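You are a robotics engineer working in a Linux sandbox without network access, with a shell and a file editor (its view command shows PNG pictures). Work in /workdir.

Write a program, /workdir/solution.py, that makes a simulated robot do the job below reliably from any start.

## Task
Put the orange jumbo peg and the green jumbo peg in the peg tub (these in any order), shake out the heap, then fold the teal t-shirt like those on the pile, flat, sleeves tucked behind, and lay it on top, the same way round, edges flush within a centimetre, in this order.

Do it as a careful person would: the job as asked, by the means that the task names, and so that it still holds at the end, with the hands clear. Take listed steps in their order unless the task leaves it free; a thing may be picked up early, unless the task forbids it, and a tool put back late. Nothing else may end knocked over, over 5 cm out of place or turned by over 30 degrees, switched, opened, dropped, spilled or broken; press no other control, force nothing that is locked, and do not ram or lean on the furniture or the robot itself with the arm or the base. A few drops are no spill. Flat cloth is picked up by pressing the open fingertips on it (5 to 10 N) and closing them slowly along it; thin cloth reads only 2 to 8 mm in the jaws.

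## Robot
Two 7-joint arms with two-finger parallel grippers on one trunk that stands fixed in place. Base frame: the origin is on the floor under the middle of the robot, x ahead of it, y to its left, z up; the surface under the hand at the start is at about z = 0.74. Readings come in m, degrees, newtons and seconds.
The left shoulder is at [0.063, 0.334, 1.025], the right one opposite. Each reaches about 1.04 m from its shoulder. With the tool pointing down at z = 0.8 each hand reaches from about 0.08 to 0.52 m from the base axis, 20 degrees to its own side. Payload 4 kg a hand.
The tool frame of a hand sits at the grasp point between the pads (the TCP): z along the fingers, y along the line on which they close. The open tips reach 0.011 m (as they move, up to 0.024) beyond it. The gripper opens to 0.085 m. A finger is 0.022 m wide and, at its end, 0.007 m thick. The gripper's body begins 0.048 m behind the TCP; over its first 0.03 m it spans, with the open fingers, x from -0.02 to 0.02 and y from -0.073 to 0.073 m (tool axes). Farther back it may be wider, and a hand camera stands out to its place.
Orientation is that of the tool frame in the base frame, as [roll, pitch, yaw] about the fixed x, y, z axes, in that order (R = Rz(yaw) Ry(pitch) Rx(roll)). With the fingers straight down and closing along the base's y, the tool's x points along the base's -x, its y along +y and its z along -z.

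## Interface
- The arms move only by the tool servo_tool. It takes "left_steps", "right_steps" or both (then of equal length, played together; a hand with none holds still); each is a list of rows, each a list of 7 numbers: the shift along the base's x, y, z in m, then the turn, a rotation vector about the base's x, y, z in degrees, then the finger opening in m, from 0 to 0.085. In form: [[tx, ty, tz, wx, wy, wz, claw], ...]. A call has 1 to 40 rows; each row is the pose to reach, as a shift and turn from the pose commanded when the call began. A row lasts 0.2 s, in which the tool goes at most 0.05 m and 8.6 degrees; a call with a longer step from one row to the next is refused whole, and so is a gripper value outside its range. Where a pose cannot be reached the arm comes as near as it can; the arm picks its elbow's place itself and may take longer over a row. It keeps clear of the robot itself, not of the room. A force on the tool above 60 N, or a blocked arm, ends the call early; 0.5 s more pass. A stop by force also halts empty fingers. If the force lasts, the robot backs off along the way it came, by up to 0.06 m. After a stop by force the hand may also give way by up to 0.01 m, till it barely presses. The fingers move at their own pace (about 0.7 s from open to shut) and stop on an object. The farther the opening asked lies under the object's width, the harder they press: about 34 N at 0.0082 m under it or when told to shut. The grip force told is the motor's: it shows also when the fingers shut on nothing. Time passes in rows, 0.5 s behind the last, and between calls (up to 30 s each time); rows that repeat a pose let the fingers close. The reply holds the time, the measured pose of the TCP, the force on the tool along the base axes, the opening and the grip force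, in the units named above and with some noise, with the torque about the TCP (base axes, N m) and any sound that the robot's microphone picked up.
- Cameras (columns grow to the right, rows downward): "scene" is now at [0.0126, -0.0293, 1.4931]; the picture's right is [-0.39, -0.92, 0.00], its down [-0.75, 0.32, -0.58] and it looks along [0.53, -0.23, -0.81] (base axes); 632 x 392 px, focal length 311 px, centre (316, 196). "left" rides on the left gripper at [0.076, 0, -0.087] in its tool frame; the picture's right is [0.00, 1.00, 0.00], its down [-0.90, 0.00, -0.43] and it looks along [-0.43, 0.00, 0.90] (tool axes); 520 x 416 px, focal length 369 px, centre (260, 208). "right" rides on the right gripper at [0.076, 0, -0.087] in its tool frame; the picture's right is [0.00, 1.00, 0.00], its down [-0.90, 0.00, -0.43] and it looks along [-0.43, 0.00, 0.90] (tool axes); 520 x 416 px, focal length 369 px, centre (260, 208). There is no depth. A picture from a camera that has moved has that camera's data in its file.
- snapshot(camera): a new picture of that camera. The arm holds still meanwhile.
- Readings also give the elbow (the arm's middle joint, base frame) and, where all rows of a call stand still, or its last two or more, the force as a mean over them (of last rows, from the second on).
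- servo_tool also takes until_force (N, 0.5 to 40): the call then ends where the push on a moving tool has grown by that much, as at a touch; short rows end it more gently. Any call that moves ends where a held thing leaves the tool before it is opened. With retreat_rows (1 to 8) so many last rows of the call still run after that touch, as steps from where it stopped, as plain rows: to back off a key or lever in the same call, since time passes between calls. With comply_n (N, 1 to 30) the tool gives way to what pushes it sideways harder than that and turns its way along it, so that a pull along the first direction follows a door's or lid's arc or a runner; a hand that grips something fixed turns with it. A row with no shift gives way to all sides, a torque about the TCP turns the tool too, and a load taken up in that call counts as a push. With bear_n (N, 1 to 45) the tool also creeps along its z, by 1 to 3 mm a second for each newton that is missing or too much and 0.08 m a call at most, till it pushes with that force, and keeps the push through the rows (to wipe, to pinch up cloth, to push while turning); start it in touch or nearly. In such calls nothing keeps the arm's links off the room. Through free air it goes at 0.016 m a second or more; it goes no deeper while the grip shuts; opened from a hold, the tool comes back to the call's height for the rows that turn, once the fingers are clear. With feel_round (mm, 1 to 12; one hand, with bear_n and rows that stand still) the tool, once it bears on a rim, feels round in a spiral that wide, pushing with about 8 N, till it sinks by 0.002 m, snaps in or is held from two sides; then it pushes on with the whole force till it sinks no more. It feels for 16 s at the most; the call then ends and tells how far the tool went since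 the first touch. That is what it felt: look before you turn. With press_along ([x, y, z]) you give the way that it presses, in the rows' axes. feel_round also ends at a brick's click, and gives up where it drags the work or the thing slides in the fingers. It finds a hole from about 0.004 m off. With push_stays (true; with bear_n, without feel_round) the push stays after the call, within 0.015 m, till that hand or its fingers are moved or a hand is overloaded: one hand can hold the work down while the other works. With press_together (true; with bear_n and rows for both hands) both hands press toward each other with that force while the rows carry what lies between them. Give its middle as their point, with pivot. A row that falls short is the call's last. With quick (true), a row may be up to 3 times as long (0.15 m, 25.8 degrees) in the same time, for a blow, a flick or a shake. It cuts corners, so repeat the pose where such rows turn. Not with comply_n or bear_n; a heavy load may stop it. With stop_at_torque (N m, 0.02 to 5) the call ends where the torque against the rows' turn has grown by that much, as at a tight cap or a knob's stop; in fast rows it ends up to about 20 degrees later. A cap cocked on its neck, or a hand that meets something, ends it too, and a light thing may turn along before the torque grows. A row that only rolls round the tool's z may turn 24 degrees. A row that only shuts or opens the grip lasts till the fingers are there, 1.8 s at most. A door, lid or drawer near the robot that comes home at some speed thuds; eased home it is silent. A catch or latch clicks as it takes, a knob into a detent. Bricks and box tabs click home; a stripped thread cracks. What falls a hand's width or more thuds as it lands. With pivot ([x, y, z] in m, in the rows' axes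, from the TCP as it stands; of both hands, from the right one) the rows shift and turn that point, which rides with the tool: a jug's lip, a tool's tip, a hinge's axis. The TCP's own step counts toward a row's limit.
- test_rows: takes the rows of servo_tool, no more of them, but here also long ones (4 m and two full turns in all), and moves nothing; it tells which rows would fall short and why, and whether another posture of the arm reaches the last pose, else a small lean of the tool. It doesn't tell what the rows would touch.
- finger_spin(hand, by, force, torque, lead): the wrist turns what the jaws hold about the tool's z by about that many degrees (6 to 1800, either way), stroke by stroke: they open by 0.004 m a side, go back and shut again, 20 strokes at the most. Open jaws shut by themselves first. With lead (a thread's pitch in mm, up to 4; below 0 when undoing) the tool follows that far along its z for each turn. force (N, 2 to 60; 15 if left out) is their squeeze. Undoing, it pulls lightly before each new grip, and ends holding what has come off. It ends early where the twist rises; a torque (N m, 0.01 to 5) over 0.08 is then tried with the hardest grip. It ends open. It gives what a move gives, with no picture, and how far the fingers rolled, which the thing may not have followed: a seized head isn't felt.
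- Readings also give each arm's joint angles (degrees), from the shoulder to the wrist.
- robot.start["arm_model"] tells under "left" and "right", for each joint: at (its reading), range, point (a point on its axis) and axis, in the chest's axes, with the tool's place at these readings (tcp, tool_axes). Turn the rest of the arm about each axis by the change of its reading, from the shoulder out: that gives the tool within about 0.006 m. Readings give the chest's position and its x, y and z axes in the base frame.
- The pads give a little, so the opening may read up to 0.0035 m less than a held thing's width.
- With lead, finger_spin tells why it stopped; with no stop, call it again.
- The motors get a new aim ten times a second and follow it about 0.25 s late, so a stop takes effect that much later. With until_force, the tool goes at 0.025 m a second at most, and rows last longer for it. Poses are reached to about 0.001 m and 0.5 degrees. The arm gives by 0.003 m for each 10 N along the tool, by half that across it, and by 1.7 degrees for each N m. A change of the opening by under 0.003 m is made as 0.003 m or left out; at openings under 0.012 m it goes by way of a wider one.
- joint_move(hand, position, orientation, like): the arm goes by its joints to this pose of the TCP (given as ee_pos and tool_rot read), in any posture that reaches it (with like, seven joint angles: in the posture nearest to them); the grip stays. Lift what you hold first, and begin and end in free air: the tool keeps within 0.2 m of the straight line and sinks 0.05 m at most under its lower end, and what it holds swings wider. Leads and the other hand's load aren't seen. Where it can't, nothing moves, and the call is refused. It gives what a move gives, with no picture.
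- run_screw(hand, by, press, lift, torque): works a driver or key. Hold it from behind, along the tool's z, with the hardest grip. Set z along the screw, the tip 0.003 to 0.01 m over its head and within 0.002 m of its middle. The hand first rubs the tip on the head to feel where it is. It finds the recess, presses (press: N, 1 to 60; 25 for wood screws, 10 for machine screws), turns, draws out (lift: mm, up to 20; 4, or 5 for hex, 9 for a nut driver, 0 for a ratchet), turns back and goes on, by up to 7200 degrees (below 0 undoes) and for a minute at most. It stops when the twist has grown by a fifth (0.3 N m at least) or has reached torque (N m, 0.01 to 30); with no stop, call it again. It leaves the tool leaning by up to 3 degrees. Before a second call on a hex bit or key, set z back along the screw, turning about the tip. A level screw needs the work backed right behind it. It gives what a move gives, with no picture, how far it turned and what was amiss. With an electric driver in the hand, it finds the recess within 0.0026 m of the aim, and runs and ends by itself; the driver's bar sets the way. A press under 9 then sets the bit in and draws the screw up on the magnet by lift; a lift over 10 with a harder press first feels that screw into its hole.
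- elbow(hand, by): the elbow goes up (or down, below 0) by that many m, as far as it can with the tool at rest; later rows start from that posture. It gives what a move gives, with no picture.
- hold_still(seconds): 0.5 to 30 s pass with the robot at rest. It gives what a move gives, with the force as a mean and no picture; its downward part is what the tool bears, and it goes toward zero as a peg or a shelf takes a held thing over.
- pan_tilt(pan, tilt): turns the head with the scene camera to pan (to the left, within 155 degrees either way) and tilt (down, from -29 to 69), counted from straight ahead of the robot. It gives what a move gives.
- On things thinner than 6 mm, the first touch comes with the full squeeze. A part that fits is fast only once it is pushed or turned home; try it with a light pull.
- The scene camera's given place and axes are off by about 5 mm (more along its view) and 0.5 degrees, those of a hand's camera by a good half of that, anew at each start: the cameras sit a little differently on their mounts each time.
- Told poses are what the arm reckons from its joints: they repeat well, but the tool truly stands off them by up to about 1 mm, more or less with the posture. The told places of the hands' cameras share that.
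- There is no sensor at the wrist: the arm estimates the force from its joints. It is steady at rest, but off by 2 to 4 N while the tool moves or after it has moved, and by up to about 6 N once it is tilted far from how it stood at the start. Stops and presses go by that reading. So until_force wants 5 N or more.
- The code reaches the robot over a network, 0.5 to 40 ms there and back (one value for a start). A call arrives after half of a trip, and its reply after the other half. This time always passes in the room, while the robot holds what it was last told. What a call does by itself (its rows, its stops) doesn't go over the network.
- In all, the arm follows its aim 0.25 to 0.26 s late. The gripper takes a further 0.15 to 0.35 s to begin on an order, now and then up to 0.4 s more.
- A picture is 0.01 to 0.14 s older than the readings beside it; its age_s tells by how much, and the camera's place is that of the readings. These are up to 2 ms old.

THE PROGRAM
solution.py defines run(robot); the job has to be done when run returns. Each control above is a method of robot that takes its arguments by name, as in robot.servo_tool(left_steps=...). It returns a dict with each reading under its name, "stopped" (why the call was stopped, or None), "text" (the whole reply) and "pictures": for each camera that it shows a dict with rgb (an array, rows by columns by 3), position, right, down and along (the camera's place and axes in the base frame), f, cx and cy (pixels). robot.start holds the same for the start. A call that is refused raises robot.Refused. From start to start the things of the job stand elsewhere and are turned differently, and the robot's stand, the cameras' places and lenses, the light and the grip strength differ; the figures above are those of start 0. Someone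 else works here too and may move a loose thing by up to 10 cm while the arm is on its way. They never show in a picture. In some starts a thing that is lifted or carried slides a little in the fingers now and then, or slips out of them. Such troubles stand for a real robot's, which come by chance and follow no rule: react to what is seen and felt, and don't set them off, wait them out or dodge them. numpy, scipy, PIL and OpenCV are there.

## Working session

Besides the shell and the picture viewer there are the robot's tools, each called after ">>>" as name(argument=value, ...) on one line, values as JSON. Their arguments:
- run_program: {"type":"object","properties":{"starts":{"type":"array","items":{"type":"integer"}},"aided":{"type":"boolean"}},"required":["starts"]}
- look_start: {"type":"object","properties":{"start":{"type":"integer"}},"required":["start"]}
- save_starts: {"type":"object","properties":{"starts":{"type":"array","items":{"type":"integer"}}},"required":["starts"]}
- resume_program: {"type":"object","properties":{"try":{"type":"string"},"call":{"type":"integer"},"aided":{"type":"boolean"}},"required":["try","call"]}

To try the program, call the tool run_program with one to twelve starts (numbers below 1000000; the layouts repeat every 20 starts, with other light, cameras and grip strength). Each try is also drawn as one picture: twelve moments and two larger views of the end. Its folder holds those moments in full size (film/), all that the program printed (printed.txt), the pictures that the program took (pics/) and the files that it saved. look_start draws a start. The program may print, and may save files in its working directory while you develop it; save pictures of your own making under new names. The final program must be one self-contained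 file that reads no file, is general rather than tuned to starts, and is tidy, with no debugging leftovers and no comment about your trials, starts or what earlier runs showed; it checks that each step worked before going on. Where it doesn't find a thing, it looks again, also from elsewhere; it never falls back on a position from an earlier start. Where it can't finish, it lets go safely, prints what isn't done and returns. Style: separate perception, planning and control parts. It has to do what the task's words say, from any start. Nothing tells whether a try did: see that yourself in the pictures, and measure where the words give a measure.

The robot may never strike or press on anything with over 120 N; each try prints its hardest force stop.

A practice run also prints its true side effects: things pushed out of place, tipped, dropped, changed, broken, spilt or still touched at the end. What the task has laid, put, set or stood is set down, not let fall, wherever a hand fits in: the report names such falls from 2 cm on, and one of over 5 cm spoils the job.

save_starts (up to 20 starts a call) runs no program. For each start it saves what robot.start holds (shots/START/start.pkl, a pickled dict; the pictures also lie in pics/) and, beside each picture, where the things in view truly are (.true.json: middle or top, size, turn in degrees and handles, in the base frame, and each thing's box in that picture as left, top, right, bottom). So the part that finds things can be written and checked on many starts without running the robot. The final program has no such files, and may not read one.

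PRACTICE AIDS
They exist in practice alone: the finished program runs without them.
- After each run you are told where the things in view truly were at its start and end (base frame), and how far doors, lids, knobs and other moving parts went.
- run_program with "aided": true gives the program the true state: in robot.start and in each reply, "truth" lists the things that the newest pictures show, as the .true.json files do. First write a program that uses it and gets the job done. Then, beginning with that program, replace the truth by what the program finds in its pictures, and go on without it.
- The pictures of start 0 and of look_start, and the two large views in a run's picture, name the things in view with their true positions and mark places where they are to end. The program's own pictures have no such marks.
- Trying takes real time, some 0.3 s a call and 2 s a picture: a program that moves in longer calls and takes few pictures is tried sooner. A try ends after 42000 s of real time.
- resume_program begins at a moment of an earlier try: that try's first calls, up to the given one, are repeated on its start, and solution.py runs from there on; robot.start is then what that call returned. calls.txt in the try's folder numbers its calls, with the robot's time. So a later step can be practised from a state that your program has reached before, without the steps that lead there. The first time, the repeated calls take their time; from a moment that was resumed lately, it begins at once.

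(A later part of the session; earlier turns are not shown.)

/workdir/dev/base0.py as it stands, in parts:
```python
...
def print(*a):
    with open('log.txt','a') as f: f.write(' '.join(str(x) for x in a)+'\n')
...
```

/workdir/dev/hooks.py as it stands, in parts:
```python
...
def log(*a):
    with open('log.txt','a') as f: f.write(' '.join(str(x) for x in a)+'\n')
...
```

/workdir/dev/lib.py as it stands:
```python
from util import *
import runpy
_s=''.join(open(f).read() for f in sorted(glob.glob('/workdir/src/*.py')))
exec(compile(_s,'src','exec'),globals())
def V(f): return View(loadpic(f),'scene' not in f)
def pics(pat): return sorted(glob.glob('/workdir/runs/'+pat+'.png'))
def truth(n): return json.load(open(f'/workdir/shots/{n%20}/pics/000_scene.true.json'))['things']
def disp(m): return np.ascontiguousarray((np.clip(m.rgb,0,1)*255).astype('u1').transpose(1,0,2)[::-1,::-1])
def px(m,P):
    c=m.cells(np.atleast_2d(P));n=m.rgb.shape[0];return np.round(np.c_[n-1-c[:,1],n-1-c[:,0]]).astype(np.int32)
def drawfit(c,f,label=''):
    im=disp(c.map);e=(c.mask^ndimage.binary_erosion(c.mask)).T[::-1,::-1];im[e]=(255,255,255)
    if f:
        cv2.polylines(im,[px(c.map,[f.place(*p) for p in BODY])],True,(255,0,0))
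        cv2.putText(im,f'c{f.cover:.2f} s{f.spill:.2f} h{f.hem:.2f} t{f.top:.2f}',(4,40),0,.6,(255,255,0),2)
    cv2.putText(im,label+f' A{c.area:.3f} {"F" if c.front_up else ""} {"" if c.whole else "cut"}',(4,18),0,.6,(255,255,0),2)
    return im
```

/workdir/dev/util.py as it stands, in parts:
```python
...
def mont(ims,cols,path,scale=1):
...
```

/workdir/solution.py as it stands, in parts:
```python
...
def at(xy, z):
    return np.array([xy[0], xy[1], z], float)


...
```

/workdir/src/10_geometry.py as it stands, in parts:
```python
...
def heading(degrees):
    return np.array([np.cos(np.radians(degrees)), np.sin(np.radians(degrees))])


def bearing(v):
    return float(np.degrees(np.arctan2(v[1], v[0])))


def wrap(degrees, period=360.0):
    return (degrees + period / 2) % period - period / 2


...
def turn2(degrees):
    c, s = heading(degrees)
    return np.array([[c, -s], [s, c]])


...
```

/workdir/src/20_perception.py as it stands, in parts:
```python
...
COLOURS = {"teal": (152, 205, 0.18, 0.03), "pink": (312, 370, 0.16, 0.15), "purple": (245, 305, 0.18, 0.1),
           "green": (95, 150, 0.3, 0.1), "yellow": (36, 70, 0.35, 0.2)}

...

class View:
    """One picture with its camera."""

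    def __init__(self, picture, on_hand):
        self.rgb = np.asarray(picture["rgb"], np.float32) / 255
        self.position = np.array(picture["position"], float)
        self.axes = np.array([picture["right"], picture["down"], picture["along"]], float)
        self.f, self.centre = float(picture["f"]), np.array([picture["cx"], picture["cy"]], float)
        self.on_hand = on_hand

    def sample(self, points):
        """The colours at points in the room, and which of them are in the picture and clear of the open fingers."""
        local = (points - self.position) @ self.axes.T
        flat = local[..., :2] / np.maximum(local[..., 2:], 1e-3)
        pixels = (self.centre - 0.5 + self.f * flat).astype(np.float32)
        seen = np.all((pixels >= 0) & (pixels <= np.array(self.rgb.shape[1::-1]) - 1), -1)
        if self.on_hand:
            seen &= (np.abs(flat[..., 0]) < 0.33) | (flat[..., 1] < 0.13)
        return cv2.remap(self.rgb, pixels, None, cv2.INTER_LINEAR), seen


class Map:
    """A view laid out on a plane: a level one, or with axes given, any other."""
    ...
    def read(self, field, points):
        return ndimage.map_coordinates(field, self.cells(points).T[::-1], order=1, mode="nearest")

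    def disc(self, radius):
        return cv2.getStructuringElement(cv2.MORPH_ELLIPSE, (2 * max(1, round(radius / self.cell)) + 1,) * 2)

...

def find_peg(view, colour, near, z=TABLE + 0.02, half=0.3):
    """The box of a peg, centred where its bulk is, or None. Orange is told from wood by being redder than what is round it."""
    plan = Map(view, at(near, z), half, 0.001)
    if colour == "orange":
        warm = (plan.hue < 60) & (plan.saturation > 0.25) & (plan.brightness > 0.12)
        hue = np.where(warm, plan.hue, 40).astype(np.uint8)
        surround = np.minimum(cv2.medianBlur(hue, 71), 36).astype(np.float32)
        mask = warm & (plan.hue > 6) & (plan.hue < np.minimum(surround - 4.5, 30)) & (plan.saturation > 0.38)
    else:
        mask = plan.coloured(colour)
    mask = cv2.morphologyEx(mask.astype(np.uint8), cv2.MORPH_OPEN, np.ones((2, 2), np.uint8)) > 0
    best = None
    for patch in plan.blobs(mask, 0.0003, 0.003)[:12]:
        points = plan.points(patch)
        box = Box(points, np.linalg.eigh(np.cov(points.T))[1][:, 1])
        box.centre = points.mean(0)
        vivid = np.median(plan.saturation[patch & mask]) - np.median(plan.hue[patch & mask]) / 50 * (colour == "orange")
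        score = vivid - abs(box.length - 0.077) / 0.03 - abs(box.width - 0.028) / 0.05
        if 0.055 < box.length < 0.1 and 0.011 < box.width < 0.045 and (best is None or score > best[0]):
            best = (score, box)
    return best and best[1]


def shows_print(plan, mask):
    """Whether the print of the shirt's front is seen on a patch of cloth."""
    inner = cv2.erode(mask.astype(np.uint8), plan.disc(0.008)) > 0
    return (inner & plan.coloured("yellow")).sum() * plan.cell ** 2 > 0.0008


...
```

View /workdir/view/a.png

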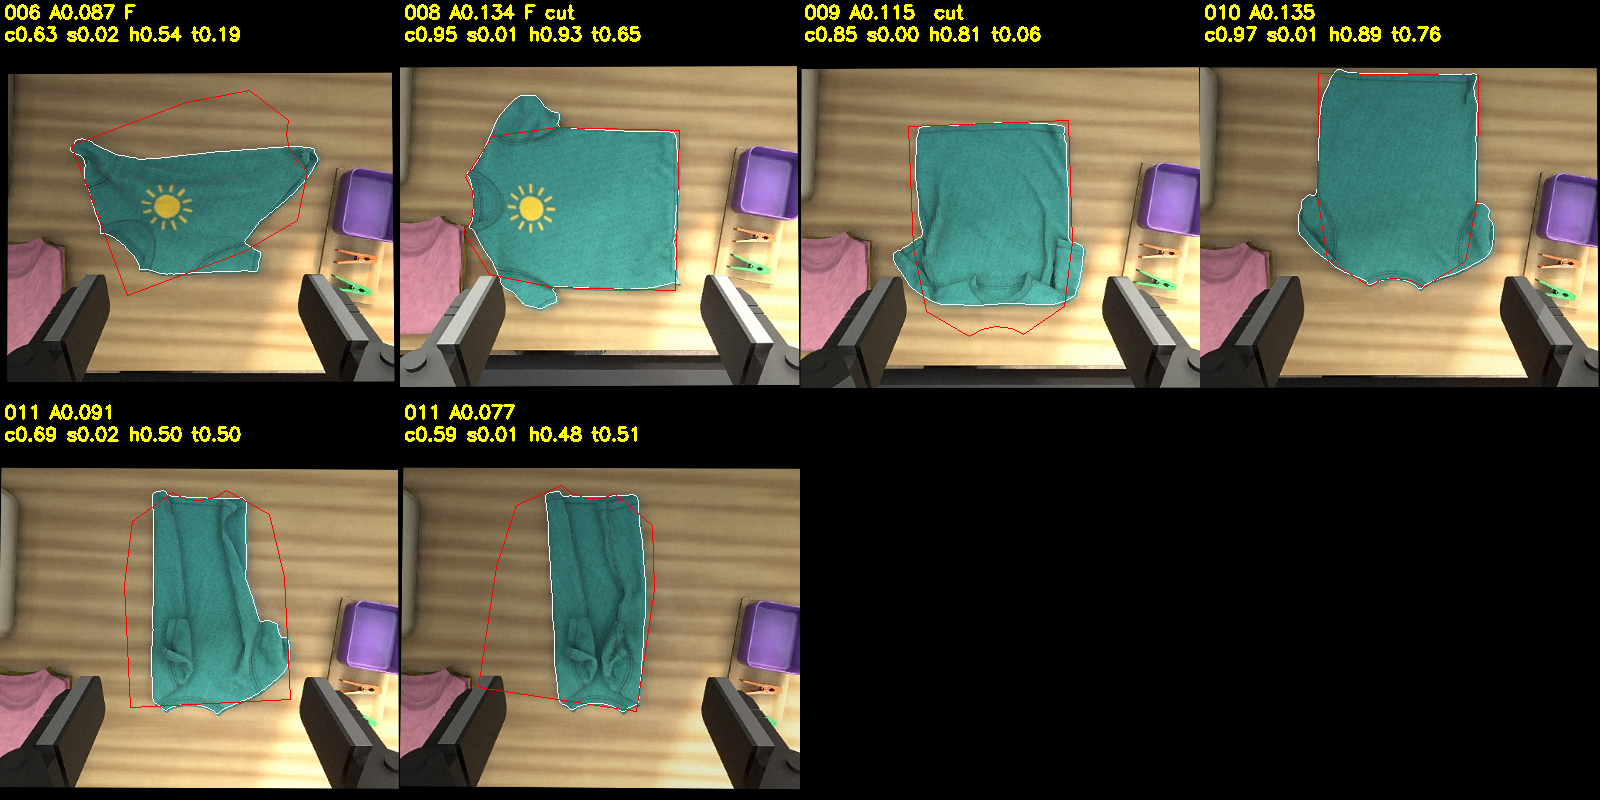

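```bash
cd /workdir/dev; cat > t.py <<'EOF'
from lib import *
ims=[]
for n in [13,14,6,11]:
    v=V(f'/workdir/runs/014_start{n}/pics/008_right.png');m=Map(v,at(v.position[:2],0.76),0.14,0.001)
    R,G,B=cv2.split(cv2.GaussianBlur(m.rgb,(0,0),0.7)+0.02)
    a=np.log(R/G)-0.55*np.log(G/B);b=(R-G)-0.5*(G-B)
    ims+=[disp(m)]+[np.clip(x,0,255).astype('u1').T[::-1,::-1] for x in ((45-m.hue)*7,m.saturation*255,128+a*400,128+b*500)]
mont(ims,5,'../view/a.png')
EOF
python3 t.py
```

```text
(no output)
```

View /workdir/view/a.png

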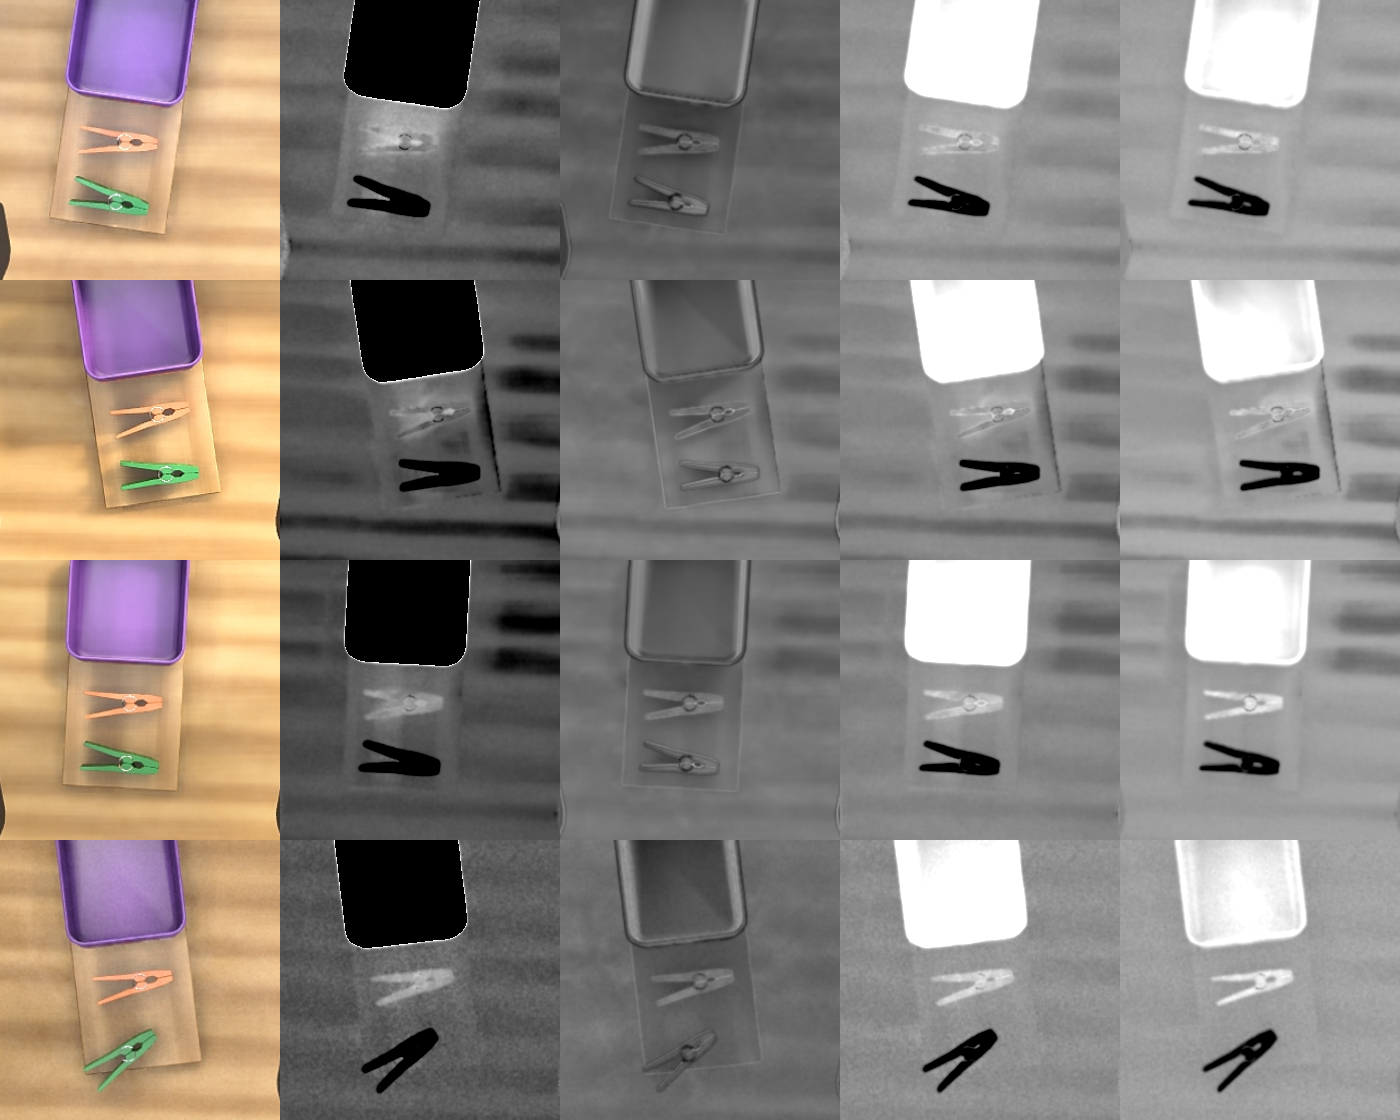

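```bash
cd /workdir; python3 - <<'EOF'
s=open('src/20_perception.py').read()
i=s.index('def find_peg');j=s.index('def shows_print')
s=s[:i]+'''def peg_match(view, colour, near, z, half, cell, angles, shapes):
    """The best correlation of a colour with the peg's shapes: (score, middle, angle, shape)."""
    plan = Map(view, at(near, z), half, cell)
    red, green, blue = cv2.split(cv2.GaussianBlur(plan.rgb, (0, 0), 0.7))
    if colour == "orange":
        strength = np.maximum(red - green - np.maximum(0.2 * (green - blue), 2.5 * (blue - green)), 0.04)
    else:
        strength = np.maximum(green - np.maximum(red, blue), 0.0)
    best, size = (-1.0, None, None, None), round(0.048 / cell)
    for shape in shapes:
        outline = np.vstack([PEG_SHAPES[shape], PEG_SHAPES[shape][::-1] * [1, -1]])
        for angle in angles:
            corners = np.round((outline @ turn2(angle).T / cell + size) * 16).astype(np.int32)
            peg = cv2.fillPoly(np.zeros((2 * size + 1,) * 2, np.uint8), [corners], 255, cv2.LINE_AA, 4) / np.float32(255)
            window = cv2.dilate((peg > 0.5).astype(np.uint8), plan.disc(0.007)).astype(np.float32)
            window /= window.sum()
            peg -= (peg * window).sum()
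            peg /= np.sqrt((peg ** 2 * window).sum())
            mean, square, match = (cv2.filter2D(a, -1, b) for a, b in
                                   ((strength, window), (strength ** 2, window), (strength, peg * window)))
            score = plan.seen * match / np.sqrt(np.maximum(square - mean ** 2, 0) + 0.02 ** 2)
            top = np.unravel_index(score.argmax(), score.shape)
            if score[top] > best[0]:
                best = (float(score[top]), plan.corner + cell * np.array(top[::-1]), angle, shape)
    return best


def find_peg(view, colour, near, half, z=TABLE + 0.022):
    """The middle of a peg and the way to its jaws, or None."""
    score, middle, angle, shape = peg_match(view, colour, near, z, half, 0.002, range(0, 360, 10), PEG_SHAPES)
    if score > 0.3:
        score, middle, angle, _ = peg_match(view, colour, middle, z, 0.06, 0.001, range(angle - 8, angle + 9, 2), [shape])
    return (middle, heading(angle), score, shape) if score > 0.3 else None


'''+s[j:]
s=s.replace('''

class View:''','''
# Half of a peg's outline from its handles to its jaws, lying on its side and lying on one arm.
PEG_SHAPES = {"side": np.array([[2, 0], [-38, 10], [-38, 14], [8, 8.5], [27, 7], [39, 4.5]]) / 1000,
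              "arm": np.array([[-38, 8.5], [39, 8.5]]) / 1000}


class View:''',1)
s=s.replace('''           "green": (95, 150, 0.3, 0.1), "yellow"''','''           "yellow"''')
open('src/20_perception.py','w').write(s)
EOF
cd dev; cat > t.py <<'EOF'
from lib import *
import time
for n in [0,1,3,5,6,7,10,11,13,14,15,17]:
    T=truth(n);pg=sorted([t for t in T if t['name']=='jumbo peg'],key=lambda t:-t['centre'][0])
    out=f'{n:2d}';t0=time.time()
    for f in ('008_right','010_right','014_left'):
        v=V(f'/workdir/runs/014_start{n}/pics/{f}.png')
        for col,t in zip(('orange','green'),pg):
            b=find_peg(v,col,v.position[:2],0.28)
            out+=' NONE' if b is None else f" {(1000*(b[0]-t['centre'][:2])).round().astype(int)}{wrap(bearing(b[1])-t['yaw'],360):.0f}/{b[2]:.2f}{b[3][0]}"
    print(out,round((time.time()-t0)/6,2))
EOF
python3 t.py
```

```text
 0 [ 0 -5]-1/0.84s [-2 -1]0/0.86s [ 0 -5]-1/0.83s [-2 -2]0/0.84s [-205  497]-177/0.44a [156 392]-156/0.31a 1.19
 1 [ 3 -5]1/0.82s [ 1 -4]0/0.82s [ 3 -6]1/0.81s [ 0 -5]0/0.80s [-24 489]83/0.55a [136 383]66/0.49a 1.16
 3 [ 1 -5]-1/0.82s [ 2 -3]-0/0.88s [ 1 -3]1/0.80s [ 1 -3]-0/0.87s [-133  625]-91/0.52a NONE 1.13
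 5 [-2 -5]-1/0.81s [-3 -5]-0/0.84s [-1 -5]1/0.79s [-3 -6]-0/0.82s [-189  590]177/0.52a [-15 294]-176/0.36a 1.16
 6 [ 0 -4]0/0.77s [ 0 -3]-1/0.83s [-2 -3]0/0.77s [-2 -2]-1/0.84s [123 469]178/0.60a [151 378]99/0.43a 1.17
 7 [ 1 -6]0/0.83s [ 0 -5]1/0.87s [ 2 -8]0/0.83s [ 0 -6]-1/0.84s [125 508]-20/0.41a NONE 1.19
10 [ 2 -5]0/0.83s [ 2 -5]-1/0.88s [-1 -5]0/0.82s [ 0 -5]-1/0.87s [-209  517]166/0.51a [  1 408]169/0.35a 1.18
11 [ 3 -4]0/0.81s [ 3 -2]-0/0.83s [ 3 -4]0/0.74s [ 3 -3]-0/0.81s [-19 526]-94/0.55a [176 339]-16/0.44a 1.09
13 [-177 -131]-179/0.74a [ -2 -10]0/0.85s [ 1 -7]1/0.71s [-1 -7]0/0.83s [-195  522]3/0.44a NONE 1.15
14 [-175 -101]165/0.77a [ 4 -3]0/0.85s [ -41 -105]-15/0.56a [2 0]0/0.84s [-15 581]79/0.61a [142 479]62/0.40a 1.08
15 [-2 -5]0/0.83s [-3 -5]1/0.86s [-2 -5]0/0.82s [-4 -5]1/0.82s [-38 459]100/0.53a [147 315]21/0.38a 1.12
17 [-3  0]-0/0.78s [-6 -1]-1/0.85s [-4  0]-0/0.78s [-6  0]-1/0.82s [-151  384]-170/0.52a [140 350]21/0.32a 1.11
```

```bash
cd /workdir && ls && wc -l src/*.py dev/*.py
```

```text
__pycache__
dev
pics
runs
shots
solution.py
src
start0
view
  151 src/10_geometry.py
  279 src/20_perception.py
   84 src/30_planning.py
   82 src/40_control.py
   79 dev/base0.py
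   28 dev/common.py
   45 dev/e.py
   18 dev/e1.py
   35 dev/hooks.py
   29 dev/kin0.py
   17 dev/lib.py
   44 dev/mock.py
   17 dev/show.py
   11 dev/t.py
   17 dev/tv.py
   33 dev/util.py
   22 dev/x.py
  991 total
```

```bash
cd /workdir && cat src/10_geometry.py src/30_planning.py src/40_control.py
```

```text
import cv2
import numpy as np
from scipy import ndimage, optimize
from scipy.spatial import distance
from scipy.spatial.transform import Rotation

HANDS = ("left", "right")
SIDE = {"left": 1, "right": -1}
OTHER = {"left": "right", "right": "left"}
UP = np.array([0.0, 0.0, 1.0])
OPEN = 0.085
TABLE = 0.74
HAND_BALLS = np.array([[0, 0, -0.25, 0.047], [0, 0, -0.19, 0.047], [0, 0, -0.13, 0.042],
                       [0, 0.03, -0.07, 0.03], [0, -0.03, -0.07, 0.03], [0, 0, -0.02, 0.02],
                       [0.07, 0.03, -0.1, 0.025], [0.07, -0.03, -0.1, 0.025], [-0.06, 0, -0.11, 0.022]])
BALLS = np.r_[[0.055] * 4, [0.05] * 4, HAND_BALLS[:, 3]]


class Trouble(Exception):
    """A step did not work out."""


# ---------------------------------------------------------------- geometry

def unit(v):
    v = np.asarray(v, float)
    return v / max(np.linalg.norm(v), 1e-12)


def heading(degrees):
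    return np.array([np.cos(np.radians(degrees)), np.sin(np.radians(degrees))])


def bearing(v):
    return float(np.degrees(np.arctan2(v[1], v[0])))


def wrap(degrees, period=360.0):
    return (degrees + period / 2) % period - period / 2


def left_of(v):
    return np.array([-v[1], v[0]])


def at(xy, z):
    return np.array([xy[0], xy[1], z], float)


def turn2(degrees):
    c, s = heading(degrees)
    return np.array([[c, -s], [s, c]])


def tool(azimuth, pitch=90.0, roll=0.0):
    """Fingers pointing toward an azimuth and pitched down; at roll 0 the camera is on top and the jaws are level."""
    level = Rotation.from_matrix([[0, 0, 1], [0, -1, 0], [1, 0, 0]])
    return (Rotation.from_euler("ZY", [azimuth, pitch], degrees=True) * level
            * Rotation.from_euler("z", roll, degrees=True))


class Pose:
    """Where a hand is to be: tool place, tool turn and finger opening."""

    def __init__(self, p, rot, gap):
        self.p, self.rot, self.gap = np.array(p, float), rot, float(gap)

    def but(self, p=None, rot=None, gap=None, shift=(0.0, 0.0, 0.0)):
        return Pose((self.p if p is None else np.asarray(p)) + shift, self.rot if rot is None else rot,
                    self.gap if gap is None else gap)

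    def toward(self, other, share):
        turn = (other.rot * self.rot.inv()).as_rotvec()
        return Pose(self.p + share * (other.p - self.p), Rotation.from_rotvec(share * turn) * self.rot,
                    self.gap + share * (other.gap - self.gap))

    def angle_to(self, other):
        return float(np.degrees((other.rot * self.rot.inv()).magnitude()))

    @property
    def ahead(self):
        return self.rot.apply(UP)


class Kinematics:
    """One arm's joints, from the model that the robot tells at the start."""

    def __init__(self, start, hand):
        model = start["arm_model"][hand]
        axes, chest = np.array(start["chest axes"]).T, np.array(start["chest position"])
        self.side = SIDE[hand]
        self.zero = np.radians(model["at"])
        self.limits = np.radians(model["range"])
        self.points = np.array(model["point"]) @ axes.T + chest
        self.axes = np.array([unit(axes @ a) for a in model["axis"]])
        self.cross = [np.cross(np.eye(3), a) for a in self.axes]
        self.tcp = axes @ model["tcp"] + chest
        self.tool_axes = axes @ np.array(model["tool_axes"]).T
        self.shoulder = self.points[0, :2]

    def forward(self, q):
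        """Tool place, tool axes, and each joint's point and axis."""
        turn, shift, points, axes = np.eye(3), np.zeros(3), [], []
        for point, axis, k, angle in zip(self.points, self.axes, self.cross, q - self.zero):
            points.append(turn @ point + shift)
            axes.append(turn @ axis)
            step = np.eye(3) + np.sin(angle) * k + (1 - np.cos(angle)) * k @ k
            shift = shift + turn @ (point - step @ point)
            turn = turn @ step
        return turn @ self.tcp + shift, turn @ self.tool_axes, np.array(points), np.array(axes)

    def azimuth(self, p):
        return bearing(np.asarray(p)[:2] - self.shoulder)

    def posture(self, p, rot):
        """Elbow-up joint angles for a tool pose, or None where there are none."""
        axes = rot.as_matrix()
        shoulder = at(self.shoulder, self.points[1, 2])
        wrist = np.asarray(p) - axes[:, 2] * np.linalg.norm(self.tcp - self.points[5])
        upper = np.linalg.norm(self.points[3] - self.points[1])
        fore = np.linalg.norm(self.points[5] - self.points[3])
        span = np.linalg.norm(wrist - shoulder)
        if not upper - fore < span < upper + fore:
            return None
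        q = np.zeros(7)
        q[0] = -self.side * np.radians(self.azimuth(wrist))
        q[1] = (np.arccos((wrist - shoulder)[2] / span)
                - np.arccos((upper ** 2 + span ** 2 - fore ** 2) / (2 * upper * span)))
        q[3] = np.pi - np.arccos((upper ** 2 + fore ** 2 - span ** 2) / (2 * upper * fore))
        _, straight, _, joint_axes = self.forward(q)
        rest = Rotation.from_matrix(axes @ straight.T)
        basis = np.stack([np.cross(joint_axes[5], straight[:, 2]), joint_axes[5], straight[:, 2]], 1)
        local = basis.T @ rest.as_matrix() @ basis
        q[4] = self.side * np.arctan2(local[1, 2], local[0, 2])
        q[5] = np.arccos(np.clip(local[2, 2], -1, 1))
        q[6] = self.side * np.arctan2(local[2, 1], -local[2, 0])
        return q if np.all((q > self.limits[:, 0]) & (q < self.limits[:, 1])) else None

    def ease(self, q):
        """Degrees that a posture keeps from joint ends and from singular postures."""
        ends = np.minimum(q - self.limits[:, 0], self.limits[:, 1] - q)
        return float(np.degrees(min(ends.min(), abs(q[1]) + 0.12, abs(q[5]), q[3] / 2)))

    def body(self, q):
        """Middles of the balls that stand for the arm and its hand; their radii are BALLS."""
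        tcp, axes, points, _ = self.forward(q)
        links = [points[a] + share * (points[b] - points[a])
                 for a, b in ((1, 3), (3, 5)) for share in (0.25, 0.5, 0.75, 1.0)]
        return np.vstack([links, tcp + HAND_BALLS[:, :3] @ axes.T])


# ---------------------------------------------------------------- planning

def tip_reach(gap):
    """How far the fingertips stand out beyond the tool point."""
    return 0.024 - 0.013 * (gap / OPEN) ** 2.3


class Stop:
    """A place for the fingertips, with the bearing that the jaws close along.

    With level set, both fingertips stay equally high. favour is the way that the fingers should best point.
    """

    def __init__(self, tip, jaws, level=False, favour=-UP, gap=0.0):
        self.tip, self.jaws, self.level, self.favour, self.gap = np.array(tip, float), jaws, level, unit(favour), gap

    def poses(self):
        for azimuth in (self.jaws + 90, self.jaws - 90):
            upright = tool(azimuth)
            if self.level:
                leans = [(lean, azimuth) for lean in range(-55, 56, 5)]
            else:
                leans = [(0, 0)] + [(lean, azimuth + k) for lean in (15, 30, 45, 60, 75) for k in range(0, 360, 45)]
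            for lean, toward in leans:
                rot = Rotation.from_rotvec(np.radians(lean) * at(-left_of(heading(toward)), 0.0)) * upright
                yield Pose(self.tip - tip_reach(self.gap) * rot.apply(UP), rot, self.gap)


def options_at(kinematics, stop, floor):
    """The poses that reach a stop, with their postures, bodies and costs."""
    found = []
    for pose in stop.poses():
        q = kinematics.posture(pose.p, pose.rot)
        if q is None:
            continue
        body = kinematics.body(q)
        low = np.delete(body[:, 2] - BALLS, 13).min() - floor
        cost = (0.02 * np.degrees(np.arccos(np.clip(pose.ahead @ stop.favour, -1, 1))) + 0.002 * abs(np.degrees(q[6]))
                + 0.2 * max(0.0, 15 - kinematics.ease(q)) + 200 * max(0.0, 0.008 - low))
        found.append((pose, q, body, cost))
    return found


def plan_tracks(kinematics, stops, floor):
    """Tool poses that take one hand or both through their stops with ease and clear of each other.

    stops is a list of dicts of hand: stop. Returns the cost and a like list of poses, or (inf, None).
    """
    hands = list(stops[0])
    total, trail, before = None, [], None
    for stop in stops:
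        options = [options_at(kinematics[hand], stop[hand], floor) for hand in hands]
        if not all(options):
            return np.inf, None
        costs = [np.array([o[3] for o in each]) for each in options]
        here = costs[0]
        if len(hands) == 2:
            a, b = (np.array([o[2] for o in each], np.float32) for each in options)
            apart = distance.cdist(a.reshape(-1, 3), b.reshape(-1, 3)).reshape(len(a), len(BALLS), len(b), len(BALLS))
            room = (apart - BALLS[:, None, None] - BALLS).min((1, 3))
            here = costs[0][:, None] + costs[1] + 60 * np.maximum(0.0, 0.04 - room) + 300 * np.maximum(0.0, 0.01 - room)
        picks = []
        if before:
            for axis, (old, new) in enumerate(zip(before, options)):
                joints = [np.degrees([o[1][4:] for o in each]) for each in (old, new)]
                turns = [np.array([o[0].rot.as_quat() for o in each]) for each in (old, new)]
                angle = np.degrees(2 * np.arccos(np.clip(np.abs(turns[0] @ turns[1].T), 0, 1)))
                jump = np.abs(joints[0][:, None] - joints[1]).max(2)
                step = (angle / 40) ** 2 + 100 * (jump > 110)
                ways = np.moveaxis(total, axis, -1)[..., None] + step
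                picks.append(np.moveaxis(ways.argmin(-2), -1, axis))
                total = np.moveaxis(ways.min(-2), -1, axis)
            here = here + total
        total, before = here, options
        trail.append((options, picks))
    index = list(np.unravel_index(total.argmin(), total.shape))
    track = []
    for options, picks in reversed(trail):
        track.append({hand: each[k][0] for hand, each, k in zip(hands, options, index)})
        for axis in reversed(range(len(picks))):
            index[axis] = picks[axis][tuple(index)]
    return float(total.min()) / len(stops), track[::-1]


# ---------------------------------------------------------------- control

class Arms:
    """Both arms, moved by absolute poses."""

    def __init__(self, robot, kinematics):
        self.robot, self.kinematics = robot, kinematics
        self.reply = robot.start
        self.pose = {}
        for hand in HANDS:
            gap = 0.0 if self.reply[hand + "_grasp_force"] > 3 else min(OPEN, self.gap(hand))
            self.pose[hand] = self.measured(hand, gap)

    def measured(self, hand, gap):
        rot = Rotation.from_euler("xyz", self.reply[hand + "_tool_rot"], degrees=True)
        return Pose(self.reply[hand + "_ee_pos"], rot, gap)

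    def gap(self, hand):
        return self.reply[hand + "_finger_gap"]

    def force(self, hand):
        return np.array(self.reply[hand + "_contact_force"])

    def joints(self, hand):
        return np.radians(self.reply[hand + "_joint angles"])

    def play(self, rows, **options):
        """Run lists of poses, one per hand. Returns why the robot stopped early, or None."""
        count = max(len(r) for r in rows.values())
        rows = {hand: r + [r[-1]] * (count - len(r)) for hand, r in rows.items()}
        for first in range(0, count, 40):
            steps = {}
            for hand, poses in rows.items():
                now = self.pose[hand]
                steps[hand + "_steps"] = [
                    [*(pose.p - now.p).tolist(), *(pose.rot * now.rot.inv()).as_rotvec(degrees=True).tolist(),
                     float(np.clip(pose.gap, 0.0, OPEN))] for pose in poses[first:first + 40]]
            self.reply = self.robot.servo_tool(**steps, **options)
            trouble = self.reply["stopped"]
            for hand, poses in rows.items():
                aim = poses[first:first + 40][-1]
                there = self.measured(hand, aim.gap)
                miss = np.linalg.norm(there.p - aim.p)
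                if "out of reach" in self.reply["text"] and (miss > 0.006 or aim.angle_to(there) > 4):
                    trouble = trouble or "out of reach"
                self.pose[hand] = there if trouble or "bear_n" in options or miss > 0.004 else aim
            if trouble:
                return trouble
        return None

    def rows(self, waypoints, step=0.045, turn=8.0, rest=0):
        """Rows through waypoints, each a dict of hand: pose; the hands reach each waypoint together."""
        rows = {hand: [] for point in waypoints for hand in point}
        now = {hand: self.pose[hand] for hand in rows}
        for point in waypoints:
            goal = {**now, **point}
            count = int(np.ceil(max(max(np.linalg.norm(goal[h].p - now[h].p) / step,
                                        goal[h].angle_to(now[h]) / turn, 1.0) for h in rows)))
            for hand in rows:
                rows[hand] += [now[hand].toward(goal[hand], k / count) for k in range(1, count + 1)]
            now = goal
        return {hand: r + [r[-1]] * rest for hand, r in rows.items()}

    def go(self, *waypoints, step=0.045, turn=8.0, rest=0, **options):
        return self.play(self.rows(waypoints, step, turn, rest), **options)

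    def set_gap(self, hands, gap, rows=1, **options):
        return self.play({hand: [self.pose[hand].toward(self.pose[hand].but(gap=gap), k / rows)
                                 for k in range(1, rows + 1)] for hand in hands}, **options)

    def swing(self, hand, pose):
        """Go by the joints, into the elbow-up posture for the pose."""
        q = self.kinematics[hand].posture(pose.p, pose.rot)
        like = {} if q is None else {"like": np.degrees(q).tolist()}
        self.reply = self.robot.joint_move(hand=hand, position=pose.p.tolist(),
                                           orientation=pose.rot.as_euler("xyz", degrees=True).tolist(), **like)
        self.pose[hand] = self.measured(hand, self.pose[hand].gap)

    def turn_head(self, pan, tilt):
        self.reply = self.robot.pan_tilt(pan=float(pan), tilt=float(tilt))
```

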